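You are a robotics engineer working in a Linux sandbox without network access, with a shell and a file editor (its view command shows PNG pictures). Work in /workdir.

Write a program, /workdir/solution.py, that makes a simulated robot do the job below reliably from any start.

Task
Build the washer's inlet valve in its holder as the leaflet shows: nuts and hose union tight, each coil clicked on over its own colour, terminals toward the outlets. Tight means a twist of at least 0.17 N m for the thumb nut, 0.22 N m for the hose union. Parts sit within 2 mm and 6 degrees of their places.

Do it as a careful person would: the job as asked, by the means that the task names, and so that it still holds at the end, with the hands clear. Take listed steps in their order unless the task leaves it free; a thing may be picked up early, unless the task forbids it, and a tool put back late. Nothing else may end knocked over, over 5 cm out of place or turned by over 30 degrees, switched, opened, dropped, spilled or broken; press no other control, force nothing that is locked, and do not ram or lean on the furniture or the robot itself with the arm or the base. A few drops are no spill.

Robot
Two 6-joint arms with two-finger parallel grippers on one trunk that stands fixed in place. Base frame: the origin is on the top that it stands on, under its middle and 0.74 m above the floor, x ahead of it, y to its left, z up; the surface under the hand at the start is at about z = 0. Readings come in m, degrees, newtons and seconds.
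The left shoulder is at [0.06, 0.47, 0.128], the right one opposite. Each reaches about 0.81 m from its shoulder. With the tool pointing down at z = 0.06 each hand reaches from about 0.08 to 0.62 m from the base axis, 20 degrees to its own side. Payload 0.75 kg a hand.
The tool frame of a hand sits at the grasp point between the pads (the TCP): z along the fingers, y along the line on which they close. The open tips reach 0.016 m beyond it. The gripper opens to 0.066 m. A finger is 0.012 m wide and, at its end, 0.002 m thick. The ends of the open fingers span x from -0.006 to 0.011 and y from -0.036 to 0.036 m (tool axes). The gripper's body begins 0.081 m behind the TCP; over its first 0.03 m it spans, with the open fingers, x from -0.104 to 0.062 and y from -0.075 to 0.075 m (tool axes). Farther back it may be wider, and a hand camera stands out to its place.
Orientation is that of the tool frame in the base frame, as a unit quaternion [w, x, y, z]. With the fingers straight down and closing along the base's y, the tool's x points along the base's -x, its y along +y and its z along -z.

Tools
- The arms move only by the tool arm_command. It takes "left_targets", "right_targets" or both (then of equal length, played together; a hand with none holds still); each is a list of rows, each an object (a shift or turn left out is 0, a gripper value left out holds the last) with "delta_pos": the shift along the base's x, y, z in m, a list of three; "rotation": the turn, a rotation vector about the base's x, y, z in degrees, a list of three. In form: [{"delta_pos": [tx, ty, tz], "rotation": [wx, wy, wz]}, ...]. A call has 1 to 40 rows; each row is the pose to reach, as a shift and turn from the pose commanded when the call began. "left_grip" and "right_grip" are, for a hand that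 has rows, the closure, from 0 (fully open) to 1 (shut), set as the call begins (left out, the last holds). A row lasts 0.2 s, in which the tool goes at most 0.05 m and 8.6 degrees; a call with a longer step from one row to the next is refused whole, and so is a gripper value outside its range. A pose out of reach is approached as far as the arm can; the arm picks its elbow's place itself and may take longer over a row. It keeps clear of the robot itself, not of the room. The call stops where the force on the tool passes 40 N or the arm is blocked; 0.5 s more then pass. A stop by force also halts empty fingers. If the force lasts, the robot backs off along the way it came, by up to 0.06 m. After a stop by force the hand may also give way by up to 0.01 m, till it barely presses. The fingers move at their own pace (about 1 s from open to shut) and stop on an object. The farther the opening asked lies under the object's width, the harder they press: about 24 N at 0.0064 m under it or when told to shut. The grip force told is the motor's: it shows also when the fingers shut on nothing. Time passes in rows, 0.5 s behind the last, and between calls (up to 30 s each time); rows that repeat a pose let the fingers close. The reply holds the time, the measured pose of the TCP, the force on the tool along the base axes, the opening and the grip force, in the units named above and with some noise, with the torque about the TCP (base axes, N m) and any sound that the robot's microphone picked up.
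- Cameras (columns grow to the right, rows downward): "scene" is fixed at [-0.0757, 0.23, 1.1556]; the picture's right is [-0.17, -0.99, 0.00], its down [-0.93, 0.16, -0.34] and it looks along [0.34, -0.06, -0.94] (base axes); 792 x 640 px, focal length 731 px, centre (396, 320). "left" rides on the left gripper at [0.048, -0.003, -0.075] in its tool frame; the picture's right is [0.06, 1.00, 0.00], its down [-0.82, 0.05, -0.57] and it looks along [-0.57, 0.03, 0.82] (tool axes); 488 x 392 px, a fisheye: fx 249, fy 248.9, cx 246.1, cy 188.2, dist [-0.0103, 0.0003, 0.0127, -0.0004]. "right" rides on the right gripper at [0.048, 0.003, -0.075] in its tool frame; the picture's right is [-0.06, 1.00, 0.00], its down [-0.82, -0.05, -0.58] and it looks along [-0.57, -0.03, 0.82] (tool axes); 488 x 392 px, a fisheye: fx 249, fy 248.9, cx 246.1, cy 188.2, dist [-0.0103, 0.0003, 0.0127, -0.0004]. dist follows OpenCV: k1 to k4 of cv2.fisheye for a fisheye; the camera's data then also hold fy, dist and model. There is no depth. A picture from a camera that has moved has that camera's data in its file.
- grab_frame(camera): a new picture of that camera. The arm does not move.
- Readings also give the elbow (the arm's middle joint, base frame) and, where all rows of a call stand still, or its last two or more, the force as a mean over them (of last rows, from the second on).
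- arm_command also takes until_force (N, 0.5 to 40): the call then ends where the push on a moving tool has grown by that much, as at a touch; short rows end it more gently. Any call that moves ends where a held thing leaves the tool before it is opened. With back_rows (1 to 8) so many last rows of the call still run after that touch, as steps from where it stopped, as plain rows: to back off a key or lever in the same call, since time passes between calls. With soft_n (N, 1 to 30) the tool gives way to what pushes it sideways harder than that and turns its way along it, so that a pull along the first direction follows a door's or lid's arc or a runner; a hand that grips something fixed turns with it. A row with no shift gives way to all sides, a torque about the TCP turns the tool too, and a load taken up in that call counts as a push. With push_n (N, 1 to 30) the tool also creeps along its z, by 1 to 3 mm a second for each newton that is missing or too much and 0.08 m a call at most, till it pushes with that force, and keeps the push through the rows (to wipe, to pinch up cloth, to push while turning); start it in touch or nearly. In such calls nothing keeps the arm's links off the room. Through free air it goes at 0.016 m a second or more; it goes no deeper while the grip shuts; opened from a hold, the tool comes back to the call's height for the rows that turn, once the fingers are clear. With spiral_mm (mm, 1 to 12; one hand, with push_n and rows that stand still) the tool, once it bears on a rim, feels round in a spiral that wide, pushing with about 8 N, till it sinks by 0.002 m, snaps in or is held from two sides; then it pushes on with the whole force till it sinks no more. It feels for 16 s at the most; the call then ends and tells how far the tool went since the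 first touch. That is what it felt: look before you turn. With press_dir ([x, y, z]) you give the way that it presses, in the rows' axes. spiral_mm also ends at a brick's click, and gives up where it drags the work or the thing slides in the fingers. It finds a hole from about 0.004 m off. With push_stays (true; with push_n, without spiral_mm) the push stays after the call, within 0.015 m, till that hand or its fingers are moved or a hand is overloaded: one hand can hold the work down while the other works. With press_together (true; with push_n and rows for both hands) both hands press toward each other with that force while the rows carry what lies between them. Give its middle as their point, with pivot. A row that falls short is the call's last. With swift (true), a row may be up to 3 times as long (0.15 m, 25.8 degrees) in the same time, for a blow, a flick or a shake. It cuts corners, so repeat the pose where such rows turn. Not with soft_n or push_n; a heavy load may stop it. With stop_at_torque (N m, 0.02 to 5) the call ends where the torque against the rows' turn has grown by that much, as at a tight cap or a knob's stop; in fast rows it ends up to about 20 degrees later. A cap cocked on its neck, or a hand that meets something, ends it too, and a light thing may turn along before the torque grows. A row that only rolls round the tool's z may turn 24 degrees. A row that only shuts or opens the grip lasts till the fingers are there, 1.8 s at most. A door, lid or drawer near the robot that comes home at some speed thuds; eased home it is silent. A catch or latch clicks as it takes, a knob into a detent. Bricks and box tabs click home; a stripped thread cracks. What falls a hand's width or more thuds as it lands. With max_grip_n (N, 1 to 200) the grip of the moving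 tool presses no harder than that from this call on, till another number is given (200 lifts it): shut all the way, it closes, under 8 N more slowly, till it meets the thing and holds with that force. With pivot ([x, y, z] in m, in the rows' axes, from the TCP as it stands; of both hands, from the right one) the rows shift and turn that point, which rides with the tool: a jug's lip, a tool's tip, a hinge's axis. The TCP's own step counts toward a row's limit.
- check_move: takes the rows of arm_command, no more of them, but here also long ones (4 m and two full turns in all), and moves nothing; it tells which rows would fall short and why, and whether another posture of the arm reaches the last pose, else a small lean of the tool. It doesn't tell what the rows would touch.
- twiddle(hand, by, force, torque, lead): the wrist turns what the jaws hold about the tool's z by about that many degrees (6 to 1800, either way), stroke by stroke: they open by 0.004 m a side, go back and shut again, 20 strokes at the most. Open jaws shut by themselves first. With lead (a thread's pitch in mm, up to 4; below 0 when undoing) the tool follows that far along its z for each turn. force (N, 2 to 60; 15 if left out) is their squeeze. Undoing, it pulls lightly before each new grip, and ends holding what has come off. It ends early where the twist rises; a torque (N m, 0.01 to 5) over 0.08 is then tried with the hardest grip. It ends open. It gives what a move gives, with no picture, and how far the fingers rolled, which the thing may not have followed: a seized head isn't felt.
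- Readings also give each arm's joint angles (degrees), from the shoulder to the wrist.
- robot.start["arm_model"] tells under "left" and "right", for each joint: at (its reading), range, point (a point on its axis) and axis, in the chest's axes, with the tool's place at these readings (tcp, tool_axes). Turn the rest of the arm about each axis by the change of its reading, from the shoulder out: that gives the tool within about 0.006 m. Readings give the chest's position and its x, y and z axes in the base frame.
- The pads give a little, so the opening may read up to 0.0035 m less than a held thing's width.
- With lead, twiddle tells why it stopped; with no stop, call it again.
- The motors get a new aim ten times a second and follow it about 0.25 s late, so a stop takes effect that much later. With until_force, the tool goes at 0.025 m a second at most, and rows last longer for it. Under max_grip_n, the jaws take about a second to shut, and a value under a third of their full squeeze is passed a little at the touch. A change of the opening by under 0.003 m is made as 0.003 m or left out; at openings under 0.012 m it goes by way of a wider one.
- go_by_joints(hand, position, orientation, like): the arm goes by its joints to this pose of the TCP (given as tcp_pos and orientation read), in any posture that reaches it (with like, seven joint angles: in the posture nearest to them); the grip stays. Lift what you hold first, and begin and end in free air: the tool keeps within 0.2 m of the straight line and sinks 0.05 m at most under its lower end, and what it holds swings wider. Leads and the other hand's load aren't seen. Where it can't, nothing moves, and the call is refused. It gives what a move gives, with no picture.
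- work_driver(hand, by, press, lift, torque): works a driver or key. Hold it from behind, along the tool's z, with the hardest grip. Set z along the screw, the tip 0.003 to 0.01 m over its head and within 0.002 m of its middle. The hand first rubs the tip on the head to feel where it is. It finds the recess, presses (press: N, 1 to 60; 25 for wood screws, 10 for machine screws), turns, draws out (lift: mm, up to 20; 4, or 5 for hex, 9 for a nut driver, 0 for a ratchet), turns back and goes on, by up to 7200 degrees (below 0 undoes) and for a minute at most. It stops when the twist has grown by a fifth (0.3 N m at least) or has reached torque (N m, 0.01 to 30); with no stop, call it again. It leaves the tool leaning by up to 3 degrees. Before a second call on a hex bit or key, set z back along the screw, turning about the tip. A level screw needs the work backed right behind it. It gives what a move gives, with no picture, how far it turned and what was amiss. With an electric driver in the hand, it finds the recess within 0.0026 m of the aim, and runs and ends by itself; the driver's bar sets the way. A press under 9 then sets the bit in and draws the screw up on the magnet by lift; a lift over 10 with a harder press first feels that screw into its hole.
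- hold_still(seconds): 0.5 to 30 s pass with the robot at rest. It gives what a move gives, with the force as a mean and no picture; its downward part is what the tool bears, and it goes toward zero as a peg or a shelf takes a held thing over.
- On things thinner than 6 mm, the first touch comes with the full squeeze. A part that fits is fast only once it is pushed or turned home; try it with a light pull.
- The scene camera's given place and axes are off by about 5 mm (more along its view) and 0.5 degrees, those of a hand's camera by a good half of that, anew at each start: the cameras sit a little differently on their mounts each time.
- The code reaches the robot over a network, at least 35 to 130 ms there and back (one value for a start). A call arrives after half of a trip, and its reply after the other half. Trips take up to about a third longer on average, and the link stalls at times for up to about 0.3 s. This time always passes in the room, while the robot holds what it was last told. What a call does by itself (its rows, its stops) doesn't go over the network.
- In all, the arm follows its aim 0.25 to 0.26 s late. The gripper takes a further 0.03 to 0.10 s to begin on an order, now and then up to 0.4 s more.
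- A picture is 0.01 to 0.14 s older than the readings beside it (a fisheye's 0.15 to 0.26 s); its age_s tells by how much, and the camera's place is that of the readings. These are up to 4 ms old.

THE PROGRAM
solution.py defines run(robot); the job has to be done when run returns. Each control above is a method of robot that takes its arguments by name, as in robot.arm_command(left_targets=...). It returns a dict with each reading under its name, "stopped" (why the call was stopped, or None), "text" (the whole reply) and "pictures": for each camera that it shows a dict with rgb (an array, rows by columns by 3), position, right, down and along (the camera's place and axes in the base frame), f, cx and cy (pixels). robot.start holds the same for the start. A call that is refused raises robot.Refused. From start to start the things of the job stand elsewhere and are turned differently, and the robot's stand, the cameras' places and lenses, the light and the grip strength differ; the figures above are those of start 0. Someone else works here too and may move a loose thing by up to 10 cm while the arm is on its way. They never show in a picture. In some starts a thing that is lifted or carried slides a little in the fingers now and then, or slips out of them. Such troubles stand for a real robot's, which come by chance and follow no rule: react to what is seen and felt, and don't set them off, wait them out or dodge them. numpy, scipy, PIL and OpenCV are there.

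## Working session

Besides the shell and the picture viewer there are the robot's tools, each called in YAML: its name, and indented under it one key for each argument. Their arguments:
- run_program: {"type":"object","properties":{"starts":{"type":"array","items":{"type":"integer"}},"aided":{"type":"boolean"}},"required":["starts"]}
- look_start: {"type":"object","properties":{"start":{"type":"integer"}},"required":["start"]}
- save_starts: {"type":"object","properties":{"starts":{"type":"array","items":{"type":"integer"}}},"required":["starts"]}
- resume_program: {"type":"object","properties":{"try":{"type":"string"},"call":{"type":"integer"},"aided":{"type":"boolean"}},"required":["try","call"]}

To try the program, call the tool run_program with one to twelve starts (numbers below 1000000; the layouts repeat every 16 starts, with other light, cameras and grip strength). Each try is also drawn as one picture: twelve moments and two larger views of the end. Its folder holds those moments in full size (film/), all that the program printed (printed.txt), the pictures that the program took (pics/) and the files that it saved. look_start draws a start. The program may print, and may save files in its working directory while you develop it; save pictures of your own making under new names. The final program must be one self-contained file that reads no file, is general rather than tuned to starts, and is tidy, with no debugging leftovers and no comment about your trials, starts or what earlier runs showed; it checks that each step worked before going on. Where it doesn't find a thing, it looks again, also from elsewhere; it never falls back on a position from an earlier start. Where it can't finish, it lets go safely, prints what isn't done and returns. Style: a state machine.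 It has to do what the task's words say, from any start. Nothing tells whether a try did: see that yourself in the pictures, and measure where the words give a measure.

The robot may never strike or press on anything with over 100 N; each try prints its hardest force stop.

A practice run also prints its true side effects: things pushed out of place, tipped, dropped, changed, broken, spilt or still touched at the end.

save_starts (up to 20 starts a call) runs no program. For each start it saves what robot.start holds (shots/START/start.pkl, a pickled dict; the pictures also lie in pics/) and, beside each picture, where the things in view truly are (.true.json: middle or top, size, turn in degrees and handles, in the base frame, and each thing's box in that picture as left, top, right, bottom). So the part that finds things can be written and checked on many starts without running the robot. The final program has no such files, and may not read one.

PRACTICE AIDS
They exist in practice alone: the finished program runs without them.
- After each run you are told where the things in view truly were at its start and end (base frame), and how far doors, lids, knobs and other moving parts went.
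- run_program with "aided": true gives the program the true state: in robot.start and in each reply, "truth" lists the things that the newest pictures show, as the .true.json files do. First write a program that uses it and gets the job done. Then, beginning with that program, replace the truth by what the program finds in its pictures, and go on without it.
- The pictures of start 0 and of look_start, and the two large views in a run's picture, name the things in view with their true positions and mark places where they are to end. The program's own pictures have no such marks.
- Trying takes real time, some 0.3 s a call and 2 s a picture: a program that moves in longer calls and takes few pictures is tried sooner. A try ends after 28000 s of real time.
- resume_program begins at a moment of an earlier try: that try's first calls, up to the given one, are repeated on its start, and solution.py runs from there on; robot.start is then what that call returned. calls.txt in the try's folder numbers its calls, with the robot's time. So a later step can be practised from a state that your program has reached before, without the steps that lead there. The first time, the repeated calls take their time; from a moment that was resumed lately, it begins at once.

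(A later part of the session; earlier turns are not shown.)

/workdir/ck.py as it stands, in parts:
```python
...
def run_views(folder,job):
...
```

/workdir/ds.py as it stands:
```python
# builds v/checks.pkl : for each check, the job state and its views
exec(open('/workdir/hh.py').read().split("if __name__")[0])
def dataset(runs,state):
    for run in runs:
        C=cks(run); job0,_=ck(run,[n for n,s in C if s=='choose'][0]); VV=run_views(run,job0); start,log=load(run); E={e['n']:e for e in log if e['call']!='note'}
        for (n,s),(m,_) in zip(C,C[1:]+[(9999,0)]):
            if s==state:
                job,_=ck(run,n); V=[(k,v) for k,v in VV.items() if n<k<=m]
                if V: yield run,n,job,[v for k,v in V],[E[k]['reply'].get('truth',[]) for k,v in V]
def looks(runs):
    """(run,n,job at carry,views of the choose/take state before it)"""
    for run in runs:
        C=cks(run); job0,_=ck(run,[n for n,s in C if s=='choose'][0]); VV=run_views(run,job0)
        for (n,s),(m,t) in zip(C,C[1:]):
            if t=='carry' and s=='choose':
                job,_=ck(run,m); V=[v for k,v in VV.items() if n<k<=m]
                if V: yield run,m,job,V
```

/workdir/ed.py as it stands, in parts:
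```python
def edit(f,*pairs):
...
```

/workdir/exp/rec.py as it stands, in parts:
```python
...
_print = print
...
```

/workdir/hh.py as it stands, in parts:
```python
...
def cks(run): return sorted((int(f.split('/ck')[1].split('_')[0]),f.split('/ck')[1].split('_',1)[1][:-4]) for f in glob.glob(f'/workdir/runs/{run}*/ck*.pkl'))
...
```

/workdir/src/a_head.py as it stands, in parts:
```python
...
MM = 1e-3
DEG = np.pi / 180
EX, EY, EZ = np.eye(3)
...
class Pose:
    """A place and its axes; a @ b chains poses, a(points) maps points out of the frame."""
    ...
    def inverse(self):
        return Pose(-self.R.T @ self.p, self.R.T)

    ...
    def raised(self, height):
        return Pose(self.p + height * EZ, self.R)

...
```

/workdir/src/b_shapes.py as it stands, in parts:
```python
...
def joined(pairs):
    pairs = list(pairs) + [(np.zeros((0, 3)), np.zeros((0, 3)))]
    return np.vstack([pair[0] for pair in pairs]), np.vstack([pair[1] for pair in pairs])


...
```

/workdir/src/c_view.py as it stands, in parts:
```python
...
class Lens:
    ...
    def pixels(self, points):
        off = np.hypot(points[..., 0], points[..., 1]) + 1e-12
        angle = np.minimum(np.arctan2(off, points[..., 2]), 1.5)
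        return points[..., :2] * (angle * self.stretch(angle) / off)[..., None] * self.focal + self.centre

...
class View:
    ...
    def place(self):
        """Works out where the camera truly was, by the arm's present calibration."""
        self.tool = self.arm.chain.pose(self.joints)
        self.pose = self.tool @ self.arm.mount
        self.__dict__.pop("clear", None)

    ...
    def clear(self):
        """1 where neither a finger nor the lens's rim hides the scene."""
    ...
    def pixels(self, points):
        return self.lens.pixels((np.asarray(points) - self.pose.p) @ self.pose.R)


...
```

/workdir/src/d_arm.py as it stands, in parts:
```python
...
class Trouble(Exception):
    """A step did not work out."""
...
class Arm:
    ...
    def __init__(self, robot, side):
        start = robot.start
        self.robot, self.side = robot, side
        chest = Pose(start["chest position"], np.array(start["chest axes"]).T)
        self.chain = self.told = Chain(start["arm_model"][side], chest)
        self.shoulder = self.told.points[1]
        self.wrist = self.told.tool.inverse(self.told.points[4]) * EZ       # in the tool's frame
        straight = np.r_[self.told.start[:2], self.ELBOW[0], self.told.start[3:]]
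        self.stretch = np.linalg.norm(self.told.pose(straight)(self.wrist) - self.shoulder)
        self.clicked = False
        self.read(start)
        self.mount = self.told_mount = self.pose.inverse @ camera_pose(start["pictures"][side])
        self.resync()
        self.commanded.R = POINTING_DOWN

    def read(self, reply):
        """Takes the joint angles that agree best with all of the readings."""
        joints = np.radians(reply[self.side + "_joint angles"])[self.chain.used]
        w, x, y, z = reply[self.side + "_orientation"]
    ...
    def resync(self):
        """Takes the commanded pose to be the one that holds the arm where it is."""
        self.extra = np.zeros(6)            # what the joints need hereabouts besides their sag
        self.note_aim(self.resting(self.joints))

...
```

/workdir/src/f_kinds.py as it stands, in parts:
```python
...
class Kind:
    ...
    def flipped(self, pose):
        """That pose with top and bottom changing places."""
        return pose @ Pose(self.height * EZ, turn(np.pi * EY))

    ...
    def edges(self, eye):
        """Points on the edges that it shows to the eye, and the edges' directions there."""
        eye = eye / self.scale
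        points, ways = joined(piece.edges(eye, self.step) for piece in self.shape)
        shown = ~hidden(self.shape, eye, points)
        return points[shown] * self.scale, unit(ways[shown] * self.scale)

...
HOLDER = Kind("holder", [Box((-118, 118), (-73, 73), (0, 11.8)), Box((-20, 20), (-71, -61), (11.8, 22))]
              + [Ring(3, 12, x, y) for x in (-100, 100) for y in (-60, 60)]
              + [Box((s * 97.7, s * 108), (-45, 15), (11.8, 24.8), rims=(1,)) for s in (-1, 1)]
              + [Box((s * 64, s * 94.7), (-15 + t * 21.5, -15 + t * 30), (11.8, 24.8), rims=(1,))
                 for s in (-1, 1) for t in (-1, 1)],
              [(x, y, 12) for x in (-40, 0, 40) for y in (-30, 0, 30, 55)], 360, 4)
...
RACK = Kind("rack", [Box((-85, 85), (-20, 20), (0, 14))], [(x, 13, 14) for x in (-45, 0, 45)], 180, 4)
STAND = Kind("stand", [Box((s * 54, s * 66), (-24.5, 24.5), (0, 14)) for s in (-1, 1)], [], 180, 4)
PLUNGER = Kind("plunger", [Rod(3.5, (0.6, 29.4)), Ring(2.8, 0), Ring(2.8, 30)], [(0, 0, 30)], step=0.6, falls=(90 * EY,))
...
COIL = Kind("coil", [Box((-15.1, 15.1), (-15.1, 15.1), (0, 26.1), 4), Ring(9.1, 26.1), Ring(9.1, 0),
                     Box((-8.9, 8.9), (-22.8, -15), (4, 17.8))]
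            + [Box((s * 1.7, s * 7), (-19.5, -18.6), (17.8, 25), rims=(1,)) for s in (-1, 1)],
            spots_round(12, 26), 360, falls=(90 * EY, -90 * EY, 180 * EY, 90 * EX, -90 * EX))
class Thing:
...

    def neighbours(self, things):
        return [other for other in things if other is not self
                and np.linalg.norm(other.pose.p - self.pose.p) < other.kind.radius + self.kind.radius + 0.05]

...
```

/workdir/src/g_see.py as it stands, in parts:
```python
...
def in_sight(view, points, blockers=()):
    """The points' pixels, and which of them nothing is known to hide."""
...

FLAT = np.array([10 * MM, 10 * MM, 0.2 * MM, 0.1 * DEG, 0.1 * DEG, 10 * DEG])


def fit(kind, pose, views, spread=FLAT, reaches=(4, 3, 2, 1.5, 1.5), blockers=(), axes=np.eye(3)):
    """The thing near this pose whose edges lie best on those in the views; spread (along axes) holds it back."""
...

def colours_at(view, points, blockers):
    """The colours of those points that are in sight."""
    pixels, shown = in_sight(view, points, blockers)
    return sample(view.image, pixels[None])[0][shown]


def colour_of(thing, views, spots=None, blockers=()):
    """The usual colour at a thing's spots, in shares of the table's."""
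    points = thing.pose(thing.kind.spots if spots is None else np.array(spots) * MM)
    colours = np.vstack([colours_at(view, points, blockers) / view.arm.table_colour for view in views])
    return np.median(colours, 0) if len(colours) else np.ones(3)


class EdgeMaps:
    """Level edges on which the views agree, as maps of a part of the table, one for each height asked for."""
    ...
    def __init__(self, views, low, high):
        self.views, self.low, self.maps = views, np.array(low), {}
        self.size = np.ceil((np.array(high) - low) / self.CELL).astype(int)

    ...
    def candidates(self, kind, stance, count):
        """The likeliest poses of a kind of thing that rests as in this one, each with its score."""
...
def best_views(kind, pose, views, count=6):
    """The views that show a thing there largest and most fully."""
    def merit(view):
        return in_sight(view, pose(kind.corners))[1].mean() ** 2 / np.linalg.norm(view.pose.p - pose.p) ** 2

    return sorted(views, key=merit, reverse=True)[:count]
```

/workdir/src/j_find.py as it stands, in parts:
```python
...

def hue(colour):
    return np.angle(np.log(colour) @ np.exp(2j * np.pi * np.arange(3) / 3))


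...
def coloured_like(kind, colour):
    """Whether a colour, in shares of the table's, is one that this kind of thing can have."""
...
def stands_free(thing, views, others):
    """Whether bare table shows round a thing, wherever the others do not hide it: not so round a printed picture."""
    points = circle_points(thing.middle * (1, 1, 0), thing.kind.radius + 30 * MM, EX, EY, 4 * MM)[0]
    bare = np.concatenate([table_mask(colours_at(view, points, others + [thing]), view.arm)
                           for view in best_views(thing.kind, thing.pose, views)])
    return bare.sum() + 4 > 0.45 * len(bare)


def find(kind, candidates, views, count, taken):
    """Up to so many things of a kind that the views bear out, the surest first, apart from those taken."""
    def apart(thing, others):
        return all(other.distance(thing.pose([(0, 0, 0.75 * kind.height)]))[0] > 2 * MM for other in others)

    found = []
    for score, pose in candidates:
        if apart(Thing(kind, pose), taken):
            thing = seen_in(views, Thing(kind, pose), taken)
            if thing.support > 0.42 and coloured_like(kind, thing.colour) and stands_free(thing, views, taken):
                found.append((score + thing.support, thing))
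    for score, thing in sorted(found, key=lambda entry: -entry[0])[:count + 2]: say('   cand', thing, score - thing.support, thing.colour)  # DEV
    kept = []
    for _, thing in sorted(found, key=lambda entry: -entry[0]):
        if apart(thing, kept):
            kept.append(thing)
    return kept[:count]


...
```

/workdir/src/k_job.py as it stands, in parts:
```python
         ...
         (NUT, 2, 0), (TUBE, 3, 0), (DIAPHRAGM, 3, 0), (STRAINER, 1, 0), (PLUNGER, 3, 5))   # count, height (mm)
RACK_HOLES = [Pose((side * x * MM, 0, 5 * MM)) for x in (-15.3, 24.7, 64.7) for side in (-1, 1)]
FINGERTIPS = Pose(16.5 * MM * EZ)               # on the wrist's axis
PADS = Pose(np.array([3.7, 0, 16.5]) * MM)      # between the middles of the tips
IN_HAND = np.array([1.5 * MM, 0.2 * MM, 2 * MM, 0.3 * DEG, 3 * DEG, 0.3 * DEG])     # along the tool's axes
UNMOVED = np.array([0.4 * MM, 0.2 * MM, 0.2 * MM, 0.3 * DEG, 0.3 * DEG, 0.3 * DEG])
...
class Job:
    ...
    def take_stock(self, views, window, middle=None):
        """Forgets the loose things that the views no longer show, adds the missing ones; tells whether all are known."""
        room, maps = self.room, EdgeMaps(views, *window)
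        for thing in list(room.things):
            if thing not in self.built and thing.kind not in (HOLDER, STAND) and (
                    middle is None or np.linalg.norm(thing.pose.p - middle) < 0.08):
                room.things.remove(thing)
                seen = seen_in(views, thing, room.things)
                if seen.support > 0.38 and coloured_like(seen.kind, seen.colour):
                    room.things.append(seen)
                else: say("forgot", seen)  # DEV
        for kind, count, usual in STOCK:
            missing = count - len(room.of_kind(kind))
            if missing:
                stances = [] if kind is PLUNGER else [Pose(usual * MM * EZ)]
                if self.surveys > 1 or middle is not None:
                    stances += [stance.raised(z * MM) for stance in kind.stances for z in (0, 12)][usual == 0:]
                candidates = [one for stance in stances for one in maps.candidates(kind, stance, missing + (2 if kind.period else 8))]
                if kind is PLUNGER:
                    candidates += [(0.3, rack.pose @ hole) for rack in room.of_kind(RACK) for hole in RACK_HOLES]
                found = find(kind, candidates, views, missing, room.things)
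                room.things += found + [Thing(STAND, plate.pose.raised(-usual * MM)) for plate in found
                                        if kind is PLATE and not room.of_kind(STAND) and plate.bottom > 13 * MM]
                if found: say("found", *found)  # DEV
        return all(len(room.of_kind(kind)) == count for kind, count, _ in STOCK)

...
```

```bash
cd /workdir && rm -rf src_bak11 && cp -r src src_bak11 && python3 - <<'E'
from ed import edit
edit('src/d_arm.py',
('''                self.resync()
                return False
        return True
''','''                self.resync()
                if "left the tool" in str(self.reply["stopped"]):
                    raise Trouble("it slipped out of the fingers")
                return False
        return True
'''))
edit('src/f_kinds.py',
('''    def neighbours(self, things):''','''    def gap(self, points):
        """As distance, but the points in its holes count as just clear of it."""
        distance, inside = self.distance(points), self.pose.inverse(points)
        for ring in self.kind.shape:
            if isinstance(ring, Ring):
                distance[(np.hypot(*(inside - ring.centre)[:, :2].T) < ring.radius + 1 * MM) & (distance < 0)] = 0
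        return distance

    def neighbours(self, things):'''))
edit('src/g_see.py',
('''def colours_at(view''','''def blind_to(things, view):
    """The same view with the edges of these things left out."""
    blind = copy.copy(view)
    blind.clear = view.clear.copy()
    for thing in things:
        points, ways = thing.kind.edges(thing.pose.inverse(view.pose.p))
        ends = np.stack([view.pixels(thing.pose(points + s * thing.kind.step * ways)) for s in (-0.6, 0.6)], 1)
        shown = in_sight(view, thing.pose(points), thing.neighbours(things))[1]
        cv2.polylines(blind.clear, ends[shown].round().astype(np.int32), False, 0, 2)
    return blind


def colours_at(view'''),
('''FLAT = np.array([10 * MM, 10 * MM, 0.2 * MM, 0.1 * DEG, 0.1 * DEG, 10 * DEG])
''','''FLAT = np.array([10 * MM, 10 * MM, 0.2 * MM, 0.1 * DEG, 0.1 * DEG, 10 * DEG])
LOOSE = np.repeat([5 * MM, 10 * DEG], 3)
'''))
s=open('src/j_find.py').read(); i=s.index('def find(kind')
s=s[:i]+'''def right_way_up(coil, views):
    """A coil that stands on one of its ends is upright if the brass of its terminals shows from above."""
    ends = sorted([coil.pose, COIL.flipped(coil.pose)], key=lambda pose: pose.tilt)
    brass = []
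    for view, x in product(views, (-4.3, 4.3)):
        blade = ends[0](np.array([(x, y, 23.5) for y in np.linspace(-20.2, -18, 5)]) * MM)
        colours = colours_at(view, blade, [Thing(COIL, ends[0].raised(-3 * MM))]) / view.arm.table_colour
        if len(colours) == len(blade):
            brass.append((colours[:, 1] - colours[:, 2]).max())
    say("brass", np.array(brass))  # DEV
    if brass:
        coil.pose = ends[int(np.median(brass) < 0.2)]
    return coil


def apart(thing, others):
    return all(other.distance(thing.pose([(0, 0, 0.75 * thing.kind.height)]))[0] > 2 * MM for other in others)


def surest(found, views, count, things):
    """The first so many of these (merit, thing) that look like their kind and do not take each other's room."""
    kept = []
    for merit, thing in sorted(found, key=lambda entry: -entry[0]):
        if (len(kept) < count and apart(thing, kept) and coloured_like(thing.kind, thing.colour)
                and stands_free(thing, views, things)):
            kept.append(thing)
    return kept


def seen_in(views, thing, things, spread=FLAT, **options):
    """A thing, with its colour, as the best of these views show it among the other things."""
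    views, blockers = best_views(thing.kind, thing.pose, views), thing.neighbours(things)
    seen = fit(thing.kind, thing.pose, views, spread, blockers=blockers, **options)
    seen.colour = colour_of(seen, views, blockers=blockers)
    return seen


def usual_poses(kind, height, maps, count, things):
    """The likeliest poses, each with its score, of so many things that stand as they were laid out."""
    if kind is PLUNGER:
        return [(0.3, rack.pose @ hole) for rack in things if rack.kind is RACK for hole in RACK_HOLES]
    return maps.candidates(kind, Pose(height * EZ), count + (2 if kind.period else 8))


def find(kind, height, maps, count, things):
    """Up to so many things of a kind, besides these things, that stand as they were laid out."""
    seen = [(score, seen_in(maps.views, Thing(kind, pose), things))
            for score, pose in usual_poses(kind, height, maps, count, things) if apart(Thing(kind, pose), things)]
    return surest([(score + thing.support, thing) for score, thing in seen if thing.support > 0.42], maps.views, count, things)


def rests(thing, things):
    """Whether a thing there would touch the table or something else, and reach into nothing."""
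    points = thing.pose(joined(piece.edges(EZ, 3 * MM) for piece in thing.kind.shape)[0])
    return abs(min([points[:, 2].min()] + [other.gap(points).min() for other in thing.neighbours(things)])) < 3 * MM


def find_lost(kind, height, maps, count, things):
    """As find, for things that may have fallen: they lie anyhow, on the table or on and against what stands there."""
    views = [blind_to(things, view) for view in maps.views]
    lying = usual_poses(kind, height, maps, count, things)
    lying += [one for stance in kind.stances for one in maps.candidates(kind, stance, count + 4)]
    perched = list(lying)
    for base in things:
        corners = base.pose(base.kind.corners)[:, :2]
        low, high = np.maximum(corners.min(0) - 25 * MM, maps.low), np.minimum(corners.max(0) + 25 * MM, maps.high)
        if base.kind in (HOLDER, RACK, STAND) and (high - low).min() > 30 * MM:
            above = EdgeMaps(views, low, high)
            perched += [one for z in range(4, 53 if base.kind is HOLDER else 21, 8) for stance in kind.stances
                        for one in above.candidates(kind, stance.raised(z * MM), 3)]
    perched = [(score, pose) for score, pose in perched if apart(Thing(kind, pose.raised(8 * MM)), things)]
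    seen = [(0.05, seen_in(views, Thing(kind, pose), things)) for _, pose in lying]
    seen += [(0, seen_in(views, Thing(kind, pose), things, LOOSE, reaches=(6, 4, 3, 2, 1.5, 1.5)))
             for _, pose in sorted(perched, key=lambda entry: -entry[0])[:40]]
    found = [(bonus + thing.support, thing) for bonus, thing in seen if thing.support > 0.42 and rests(thing, things)]
    for merit, thing in sorted(found, key=lambda entry: -entry[0])[:4]: say('   cand', thing, thing.pose.tilt / DEG, merit, thing.colour)  # DEV
    return [right_way_up(thing, best_views(kind, thing.pose, maps.views)) if kind is COIL and np.sin(thing.pose.tilt) < 0.4
            else thing for thing in surest(found, maps.views, count, things)]
'''
s=s.replace('''def hue(colour):''','''RACK_HOLES = [Pose((side * x * MM, 0, 5 * MM)) for x in (-15.3, 24.7, 64.7) for side in (-1, 1)]


def hue(colour):''')
open('src/j_find.py','w').write(s)
edit('src/g_see.py',("self.views, self.low, self.maps = views, np.array(low), {}\n        self.size = np.ceil((np.array(high) - low) / self.CELL).astype(int)","self.views, self.low, self.high, self.maps = views, low, high, {}\n        self.size = np.ceil((high - low) / self.CELL).astype(int)"))
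edit('src/k_job.py',
("RACK_HOLES = [Pose((side * x * MM, 0, 5 * MM)) for x in (-15.3, 24.7, 64.7) for side in (-1, 1)]\n",""),
(('''                stances = [] if kind is PLUNGER''','''                room.things += found'''),
'''                lost = self.surveys > 1 or middle is not None
                found = (find_lost if lost else find)(kind, usual * MM, maps, missing, room.things)
'''))
E
cat > t9.py <<'E'
exec(open('/workdir/ds.py').read())
say=lambda *a:_print(*map(_fmt,a))
for run,n,ks in (('036_start44',460,(464,473)),('036_start33',1122,(1123,1134)),('036_start33',1187,(1188,1200)),('036_start33',1155,(1156,1167)),('036_start33',1220,(1221,1232)),('030_start34',1474,(1475,1486))):
    n=[m for m,s in cks(run) if s=='search' and abs(m-n)<6][0]
    job,_=ck(run,n); VV=run_views(run,job); V=[v for k,v in VV.items() if ks[0]<=k<=ks[1]]
    things=[t for t in job.room.things if t is not job.thing]; place=job.thing.middle; t0=time.time()
    F=find_lost(job.thing.kind,0,EdgeMaps(V,*(place[:2]+[[-.17],[.17]])),1,things); say(run,n,len(V),'->',*F,*[f.pose.tilt/DEG for f in F],time.time()-t0)
E
python3 t9.py
```

```text
   cand clamp plate [329.3  75.6  34.3] y93.6 s0.59 10.81 0.59 [0.89 0.76 0.67]
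036_start44 460 4 -> clamp plate [329.3  75.6  34.3] y93.6 s0.59 10.81 3.32
   cand coil [ 296.1 -272.2   -0.2] y-104.0 s0.82 0.01092 0.87 [1.92 0.44 0.35]
   cand coil [ 296.1 -272.2   -0.2] y-104.0 s0.82 0.01092 0.87 [1.92 0.44 0.35]
   cand coil [ 296.1 -272.2   25.9] y75.9 s0.79 179.99 0.84 [1.22 0.31 0.25]
   cand coil [ 295.9 -272.3   -0.4] y-104.0 s0.82 0.47 0.82 [1.92 0.44 0.35]
brass [0.26 0.39 0.3  0.2  0.24 0.28 0.25 0.2 ]
036_start33 1122 4 -> coil [ 296.1 -272.2   -0.2] y-104.0 s0.82 0.01092 20.00
   cand coil [ 386.7 -263.5   -0.1] y76.8 s0.80 0.003521 0.85 [1.82 0.44 0.34]
   cand coil [ 386.7 -263.5   -0.1] y76.8 s0.80 0.003521 0.85 [1.82 0.44 0.34]
   cand coil [ 386.7 -263.5   26. ] y-103.6 s0.78 180.00 0.83 [1.27 0.3  0.27]
   cand coil [ 386.8 -263.5   -0.3] y76.8 s0.80 0.18 0.80 [1.82 0.44 0.34]
brass [0.41 0.32 0.1  0.21 0.07 0.14 0.3  0.28]
036_start33 1188 4 -> coil [ 386.7 -263.5   -0.1] y76.8 s0.80 0.003521 18.47
   cand coil [ 393.1 -252.4   15.1] y-86.1 s0.65 89.99 0.70 [1.66 0.4  0.38]
   cand coil [ 393.4 -252.5   14.6] y-23.0 s0.68 89.53 0.68 [1.68 0.4  0.39]
   cand coil [ 386.6 -250.9   15.2] y-38.3 s0.42 91.29 0.42 [1.71 0.43 0.36]
036_start33 1155 4 -> coil [ 393.1 -252.4   15.1] y-86.1 s0.65 89.99 19.36
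   cand coil [ 396.5 -236.9   15. ] y168.0 s0.66 90.01 0.71 [1.41 0.37 0.31]
   cand coil [ 396.5 -236.7   14.3] y168.0 s0.67 90.29 0.67 [1.39 0.35 0.31]
   cand coil [ 397.1 -237.1   15.1] y79.3 s0.42 90.01 0.47 [1.4  0.39 0.33]
   cand coil [ 397.1 -237.    14.8] y160.5 s0.44 90.70 0.44 [1.36 0.36 0.32]
036_start33 1220 4 -> coil [ 396.5 -236.9   15. ] y168.0 s0.66 90.01 19.48
   cand coil [189.2 -12.2  26.1] y-88.8 s0.81 180.00 0.86 [1.37 1.02 0.3 ]
   cand coil [189.2 -12.2  26. ] y-88.8 s0.81 179.71 0.81 [1.37 1.02 0.3 ]
   cand coil [189.2 -12.2  -0. ] y90.9 s0.67 0.005584 0.72 [1.73 1.38 0.54]
   cand coil [189.2 -12.2  -0. ] y90.9 s0.67 0.005584 0.72 [1.73 1.38 0.54]
brass [0.06 0.06 0.36 0.35 0.06]
030_start34 1474 4 -> coil [189.2 -12.2  26.1] y-88.8 s0.81 180.00 35.51
```

```bash
cd /workdir; ls; wc -l src/*; cat mk.sh
```

```text
__pycache__
an.py
an5.py
ba.py
ba10.pkl
cal0.pkl
cal10.pkl
ck.py
close.pkl
dev.py
ds.py
ed.py
ef.py
ef2.py
ef3.py
ef4.py
errfit.py
exp
fs.py
geo.py
gm.py
hh.py
ih.py
ihs.py
jobs
kin.py
mk.sh
mont.py
mount0.pkl
off.py
pics
plot.py
rm.py
rp.py
runs
sc.py
sfm.py
sfm0.pkl
sfm1.pkl
shots
show.py
solution.py
src
src_bak10
src_bak11
src_bak7
src_bak8
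src_bak9
st.py
start0
sv.py
t.py
t2.py
t3.py
t4.py
t5.py
t6.py
t7.py
t8.py
t9.py
tc.py
tr.py
tt.py
v
zoom.py
    77 src/a_head.py
   115 src/b_shapes.py
    77 src/c_view.py
   366 src/d_arm.py
   142 src/e_calib.py
   129 src/f_kinds.py
   174 src/g_see.py
   224 src/h_room.py
    52 src/i_steps.py
   117 src/j_find.py
   564 src/k_job.py
     4 src/z_run.py
  2041 total
#!/bin/bash
cd /workdir
if [ "$1" = final ]; then cat src/*.py | grep -v "# DEV" > solution.py; else (cat src/*.py | sed 's/^def run(robot)/def main(robot)/'; cat exp/rec.py "$@") > solution.py; fi
python3 -m py_compile solution.py
python3 -c "import runpy; runpy.run_path(\"solution.py\")"
```

```bash
cd /workdir; cat src/a_head.py src/b_shapes.py src/c_view.py
```

```text
"""Builds the washer's inlet valve in its holder."""
import copy
import re
from functools import cached_property
from itertools import product

import cv2
import numpy as np
from scipy.spatial.transform import Rotation

MM = 1e-3
DEG = np.pi / 180
EX, EY, EZ = np.eye(3)


# ---------------------------------------------------------------- geometry

def turn(vector):
    """Rotation matrix of a rotation vector in radians."""
    return cv2.Rodrigues(np.asarray(vector, float))[0]


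def turn_vector(matrix):
    return Rotation.from_matrix(matrix).as_rotvec()


def squared_up(matrix):
    u, _, v = np.linalg.svd(matrix)
    return u @ v


def unit(vector):
    return vector / np.linalg.norm(vector, axis=-1, keepdims=True)


def wrapped(angle, period=2 * np.pi):
    return (angle + period / 2) % period - period / 2


class Pose:
    """A place and its axes; a @ b chains poses, a(points) maps points out of the frame."""

    def __init__(self, p=(0, 0, 0), R=None):
        self.p = np.array(p, float)
        self.R = np.eye(3) if R is None else np.array(R, float)

    def __matmul__(self, other):
        return Pose(self.p + self.R @ other.p, self.R @ other.R)

    def __call__(self, points):
        return np.asarray(points) @ self.R.T + self.p

    @property
    def inverse(self):
        return Pose(-self.R.T @ self.p, self.R.T)

    @property
    def yaw(self):
        return np.arctan2(self.R[1, 0], self.R[0, 0])

    @property
    def tilt(self):
        return np.arccos(np.clip(self.R[2, 2], -1, 1))

    def moved(self, shift=(0, 0, 0), rotation=(0, 0, 0)):
        """Shifted, and turned about its own origin, along the outer axes."""
        return Pose(self.p + shift, turn(rotation) @ self.R)

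    def raised(self, height):
        return Pose(self.p + height * EZ, self.R)

    def way_to(self, other):
        return np.r_[other.p - self.p, turn_vector(other.R @ self.R.T)]


def upright(x, y, z=0.0, yaw=0.0):
    return Pose((x, y, z), turn(yaw * EZ))


# ---------------------------------------------------------------- shapes (given in mm)

class Ring:
    """A level circle that hides nothing: the rim of a hole."""

    def __init__(self, radius, z, x=0.0, y=0.0):
        self.radius, self.centre = radius * MM, np.array([x, y, z]) * MM
        self.corners = [self.centre]

    def edges(self, eye, step):
        return circle_points(self.centre, self.radius, EX, EY, step)

    def hides(self, eye, points):
        return np.zeros(len(points), bool)

    def distance(self, points):
        return np.full(len(points), np.inf)


class Box:
    """A block, with its upright edges rounded off by corner; rims names the faces that show level edges."""

    def __init__(self, xs, ys, zs, corner=0.0, rims=(0, 1)):
        self.low, self.high = np.sort(np.array([xs, ys, zs]) * MM, axis=1).T
        self.corner, self.rims = corner * MM, rims
        self.corners = list(product(*zip(self.low, self.high)))

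    def edges(self, eye, step):
        (x0, y0, z0), (x1, y1, z1), trim = self.low, self.high, self.corner
        ends = [] if trim else [((x, y, z0), (x, y, z1)) for x in (x0, x1) for y in (y0, y1)]
        for z in np.array([z0, z1])[list(self.rims)]:
            ends += [((x0 + trim, y, z), (x1 - trim, y, z)) for y in (y0, y1)]
            ends += [((x, y0 + trim, z), (x, y1 - trim, z)) for x in (x0, x1)]
        return joined([line_points(np.array(start), np.array(end), step) for start, end in ends])

    def hides(self, eye, points):
        ray = points - eye + 1e-12
        a, b = (self.low + SKIN - eye) / ray, (self.high - SKIN - eye) / ray
        enter, leave = np.minimum(a, b).max(1), np.maximum(a, b).min(1)
        return (enter < leave) & (enter < 1) & (leave > 0)

    def distance(self, points):
        return signed_distance(np.maximum(self.low - points, points - self.high))


class Rod:
    """A cylinder along z (or along y, at height y then); rims names the ends that show an edge."""

    def __init__(self, radius, span, x=0.0, y=0.0, rims=(0, 1), along_y=False, sides=True):
        self.radius, self.span, self.rims, self.sides = radius * MM, np.array(span) * MM, rims, sides
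        self.u, self.v, self.axis = (EX, EZ, EY) if along_y else (EX, EY, EZ)
        self.foot = (x * self.u + y * self.v) * MM
        self.corners = joined(self.rim(end, 3 * MM) for end in (0, 1))[0]

    def rim(self, end, step):
        return circle_points(self.foot + self.span[end] * self.axis, self.radius, self.u, self.v, step)

    def edges(self, eye, step):
        found = [self.rim(end, step) for end in self.rims]
        a, b = (eye - self.foot) @ self.u, (eye - self.foot) @ self.v
        if self.sides and np.hypot(a, b) > 1.5 * self.radius:
            spread = np.arccos(self.radius / np.hypot(a, b))
            for angle in np.arctan2(b, a) + np.array([-spread, spread]):
                side = self.foot + self.radius * (np.cos(angle) * self.u + np.sin(angle) * self.v)
                found.append(line_points(side + self.span[0] * self.axis, side + self.span[1] * self.axis, step))
        return joined(found)

    def hides(self, eye, points):
        axes = np.array([self.u, self.v, self.axis]).T
        start, ray = (eye - self.foot) @ axes, (points - eye) @ axes + 1e-12
        a, b = (ray[:, :2] ** 2).sum(1), ray[:, :2] @ start[:2]
        root = b * b - a * (start[:2] @ start[:2] - (self.radius - SKIN) ** 2)
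        half = np.sqrt(np.maximum(root, 0))
        low, high = (self.span.min() + SKIN - start[2]) / ray[:, 2], (self.span.max() - SKIN - start[2]) / ray[:, 2]
        enter = np.maximum((-b - half) / a, np.minimum(low, high))
        leave = np.minimum((-b + half) / a, np.maximum(low, high))
        return (root > 0) & (enter < leave) & (enter < 1) & (leave > 0)

    def distance(self, points):
        u, v, along = np.array([self.u, self.v, self.axis]) @ (points - self.foot).T
        return signed_distance(np.c_[np.hypot(u, v) - self.radius, np.maximum(self.span[0] - along, along - self.span[1])])


SKIN = 0.05 * MM


def signed_distance(beyond):
    return np.linalg.norm(np.maximum(beyond, 0), axis=1) + np.minimum(beyond.max(1), 0)


def joined(pairs):
    pairs = list(pairs) + [(np.zeros((0, 3)), np.zeros((0, 3)))]
    return np.vstack([pair[0] for pair in pairs]), np.vstack([pair[1] for pair in pairs])


def line_points(start, end, step):
    count = max(1, int(np.linalg.norm(end - start) / step + 0.377))
    share = (np.arange(count)[:, None] + 0.5) / count
    return start + share * (end - start), np.tile(unit(end - start), (count, 1))


def circle_points(centre, radius, u, v, step):
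    count = max(12, int(2 * np.pi * radius / step))
    angle = np.arange(count)[:, None] * 2 * np.pi / count
    return centre + radius * (np.cos(angle) * u + np.sin(angle) * v), np.cos(angle) * v - np.sin(angle) * u


def hidden(shape, eye, points):
    """Which points (in the shape's frame) the shape hides from the eye."""
    mask = np.zeros(len(points), bool)
    for piece in shape:
        mask |= piece.hides(eye, points)
    return mask


# ---------------------------------------------------------------- pictures

def camera_pose(picture):
    return Pose(picture["position"], squared_up(np.array([picture["right"], picture["down"], picture["along"]]).T))


class Lens:
    """Maps between a fisheye's pixels and rays in the camera's frame."""

    def __init__(self, picture):
        self.focal = np.array([picture["f"], picture["fy"]])
        self.centre = np.array([picture["cx"], picture["cy"]])
        self.dist = [float(k) for k in picture["dist"]]

    def stretch(self, angle):
        k, t = self.dist, angle * angle
        return 1 + t * (k[0] + t * (k[1] + t * (k[2] + t * k[3])))

    def pixels(self, points):
        off = np.hypot(points[..., 0], points[..., 1]) + 1e-12
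        angle = np.minimum(np.arctan2(off, points[..., 2]), 1.5)
        return points[..., :2] * (angle * self.stretch(angle) / off)[..., None] * self.focal + self.centre

    def rays(self, pixels):
        flat = (np.asarray(pixels, float) - self.centre) / self.focal
        off = np.linalg.norm(flat, axis=-1, keepdims=True) + 1e-12
        angle = off
        for _ in range(8):
            angle = off / self.stretch(angle)
        return np.concatenate([flat * np.sin(angle) / off, np.cos(angle)], -1)


FINGER = ([(-0.6, 0, 16.5), (7.9, 0, 16.5), (7.9, 1.2, 16.5), (15.5, 23, -28), (15.5, 60, -28), (0, 70, -90),
           (-40, 0, -110), (-26.5, 6, -56), (-7, 0.3, -2)],
          [(27.5, 5.5, -46), (29.5, 21, -49), (27, 26, -56), (0, 50, -90), (0, 5.5, -90)])     # outlines, in mm


class View:
    """A picture of a hand's camera, with the arm's readings at that time."""

    def __init__(self, picture, arm):
        self.arm, self.joints, self.opening = arm, arm.joints, arm.opening
        self.lens, self.rgb = Lens(picture), picture["rgb"]
        self.place()

    def place(self):
        """Works out where the camera truly was, by the arm's present calibration."""
        self.tool = self.arm.chain.pose(self.joints)
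        self.pose = self.tool @ self.arm.mount
        self.__dict__.pop("clear", None)

    @cached_property
    def image(self):
        return cv2.GaussianBlur(self.rgb.astype(np.float32), (0, 0), 0.6)

    @cached_property
    def clear(self):
        """1 where neither a finger nor the lens's rim hides the scene."""
        mask = np.zeros(self.rgb.shape[:2], np.uint8)
        cv2.circle(mask, tuple(int(c) for c in self.lens.centre), int(1.04 * self.lens.focal[0]), 1, -1)
        for outline in FINGER:
            corners = np.array(outline) * MM + (0, self.opening / 2, 0)
            points = np.vstack([line_points(a, b, 3 * MM)[0] for a, b in zip(corners, np.roll(corners, -1, 0))])
            for side in (-1, 1):
                pixels = self.lens.pixels(self.arm.mount.inverse(points * (1, side, 1)))
                cv2.fillPoly(mask, [pixels.round().astype(np.int32)], 0)
        return cv2.erode(mask, np.ones((7, 7)), borderValue=0).astype(np.float32)

    def pixels(self, points):
        return self.lens.pixels((np.asarray(points) - self.pose.p) @ self.pose.R)


def sample(image, pixels, how=cv2.INTER_LINEAR):
    """An image's values at a table of pixels (rows by columns by 2)."""
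    return cv2.remap(image, pixels.astype(np.float32), None, how)
```

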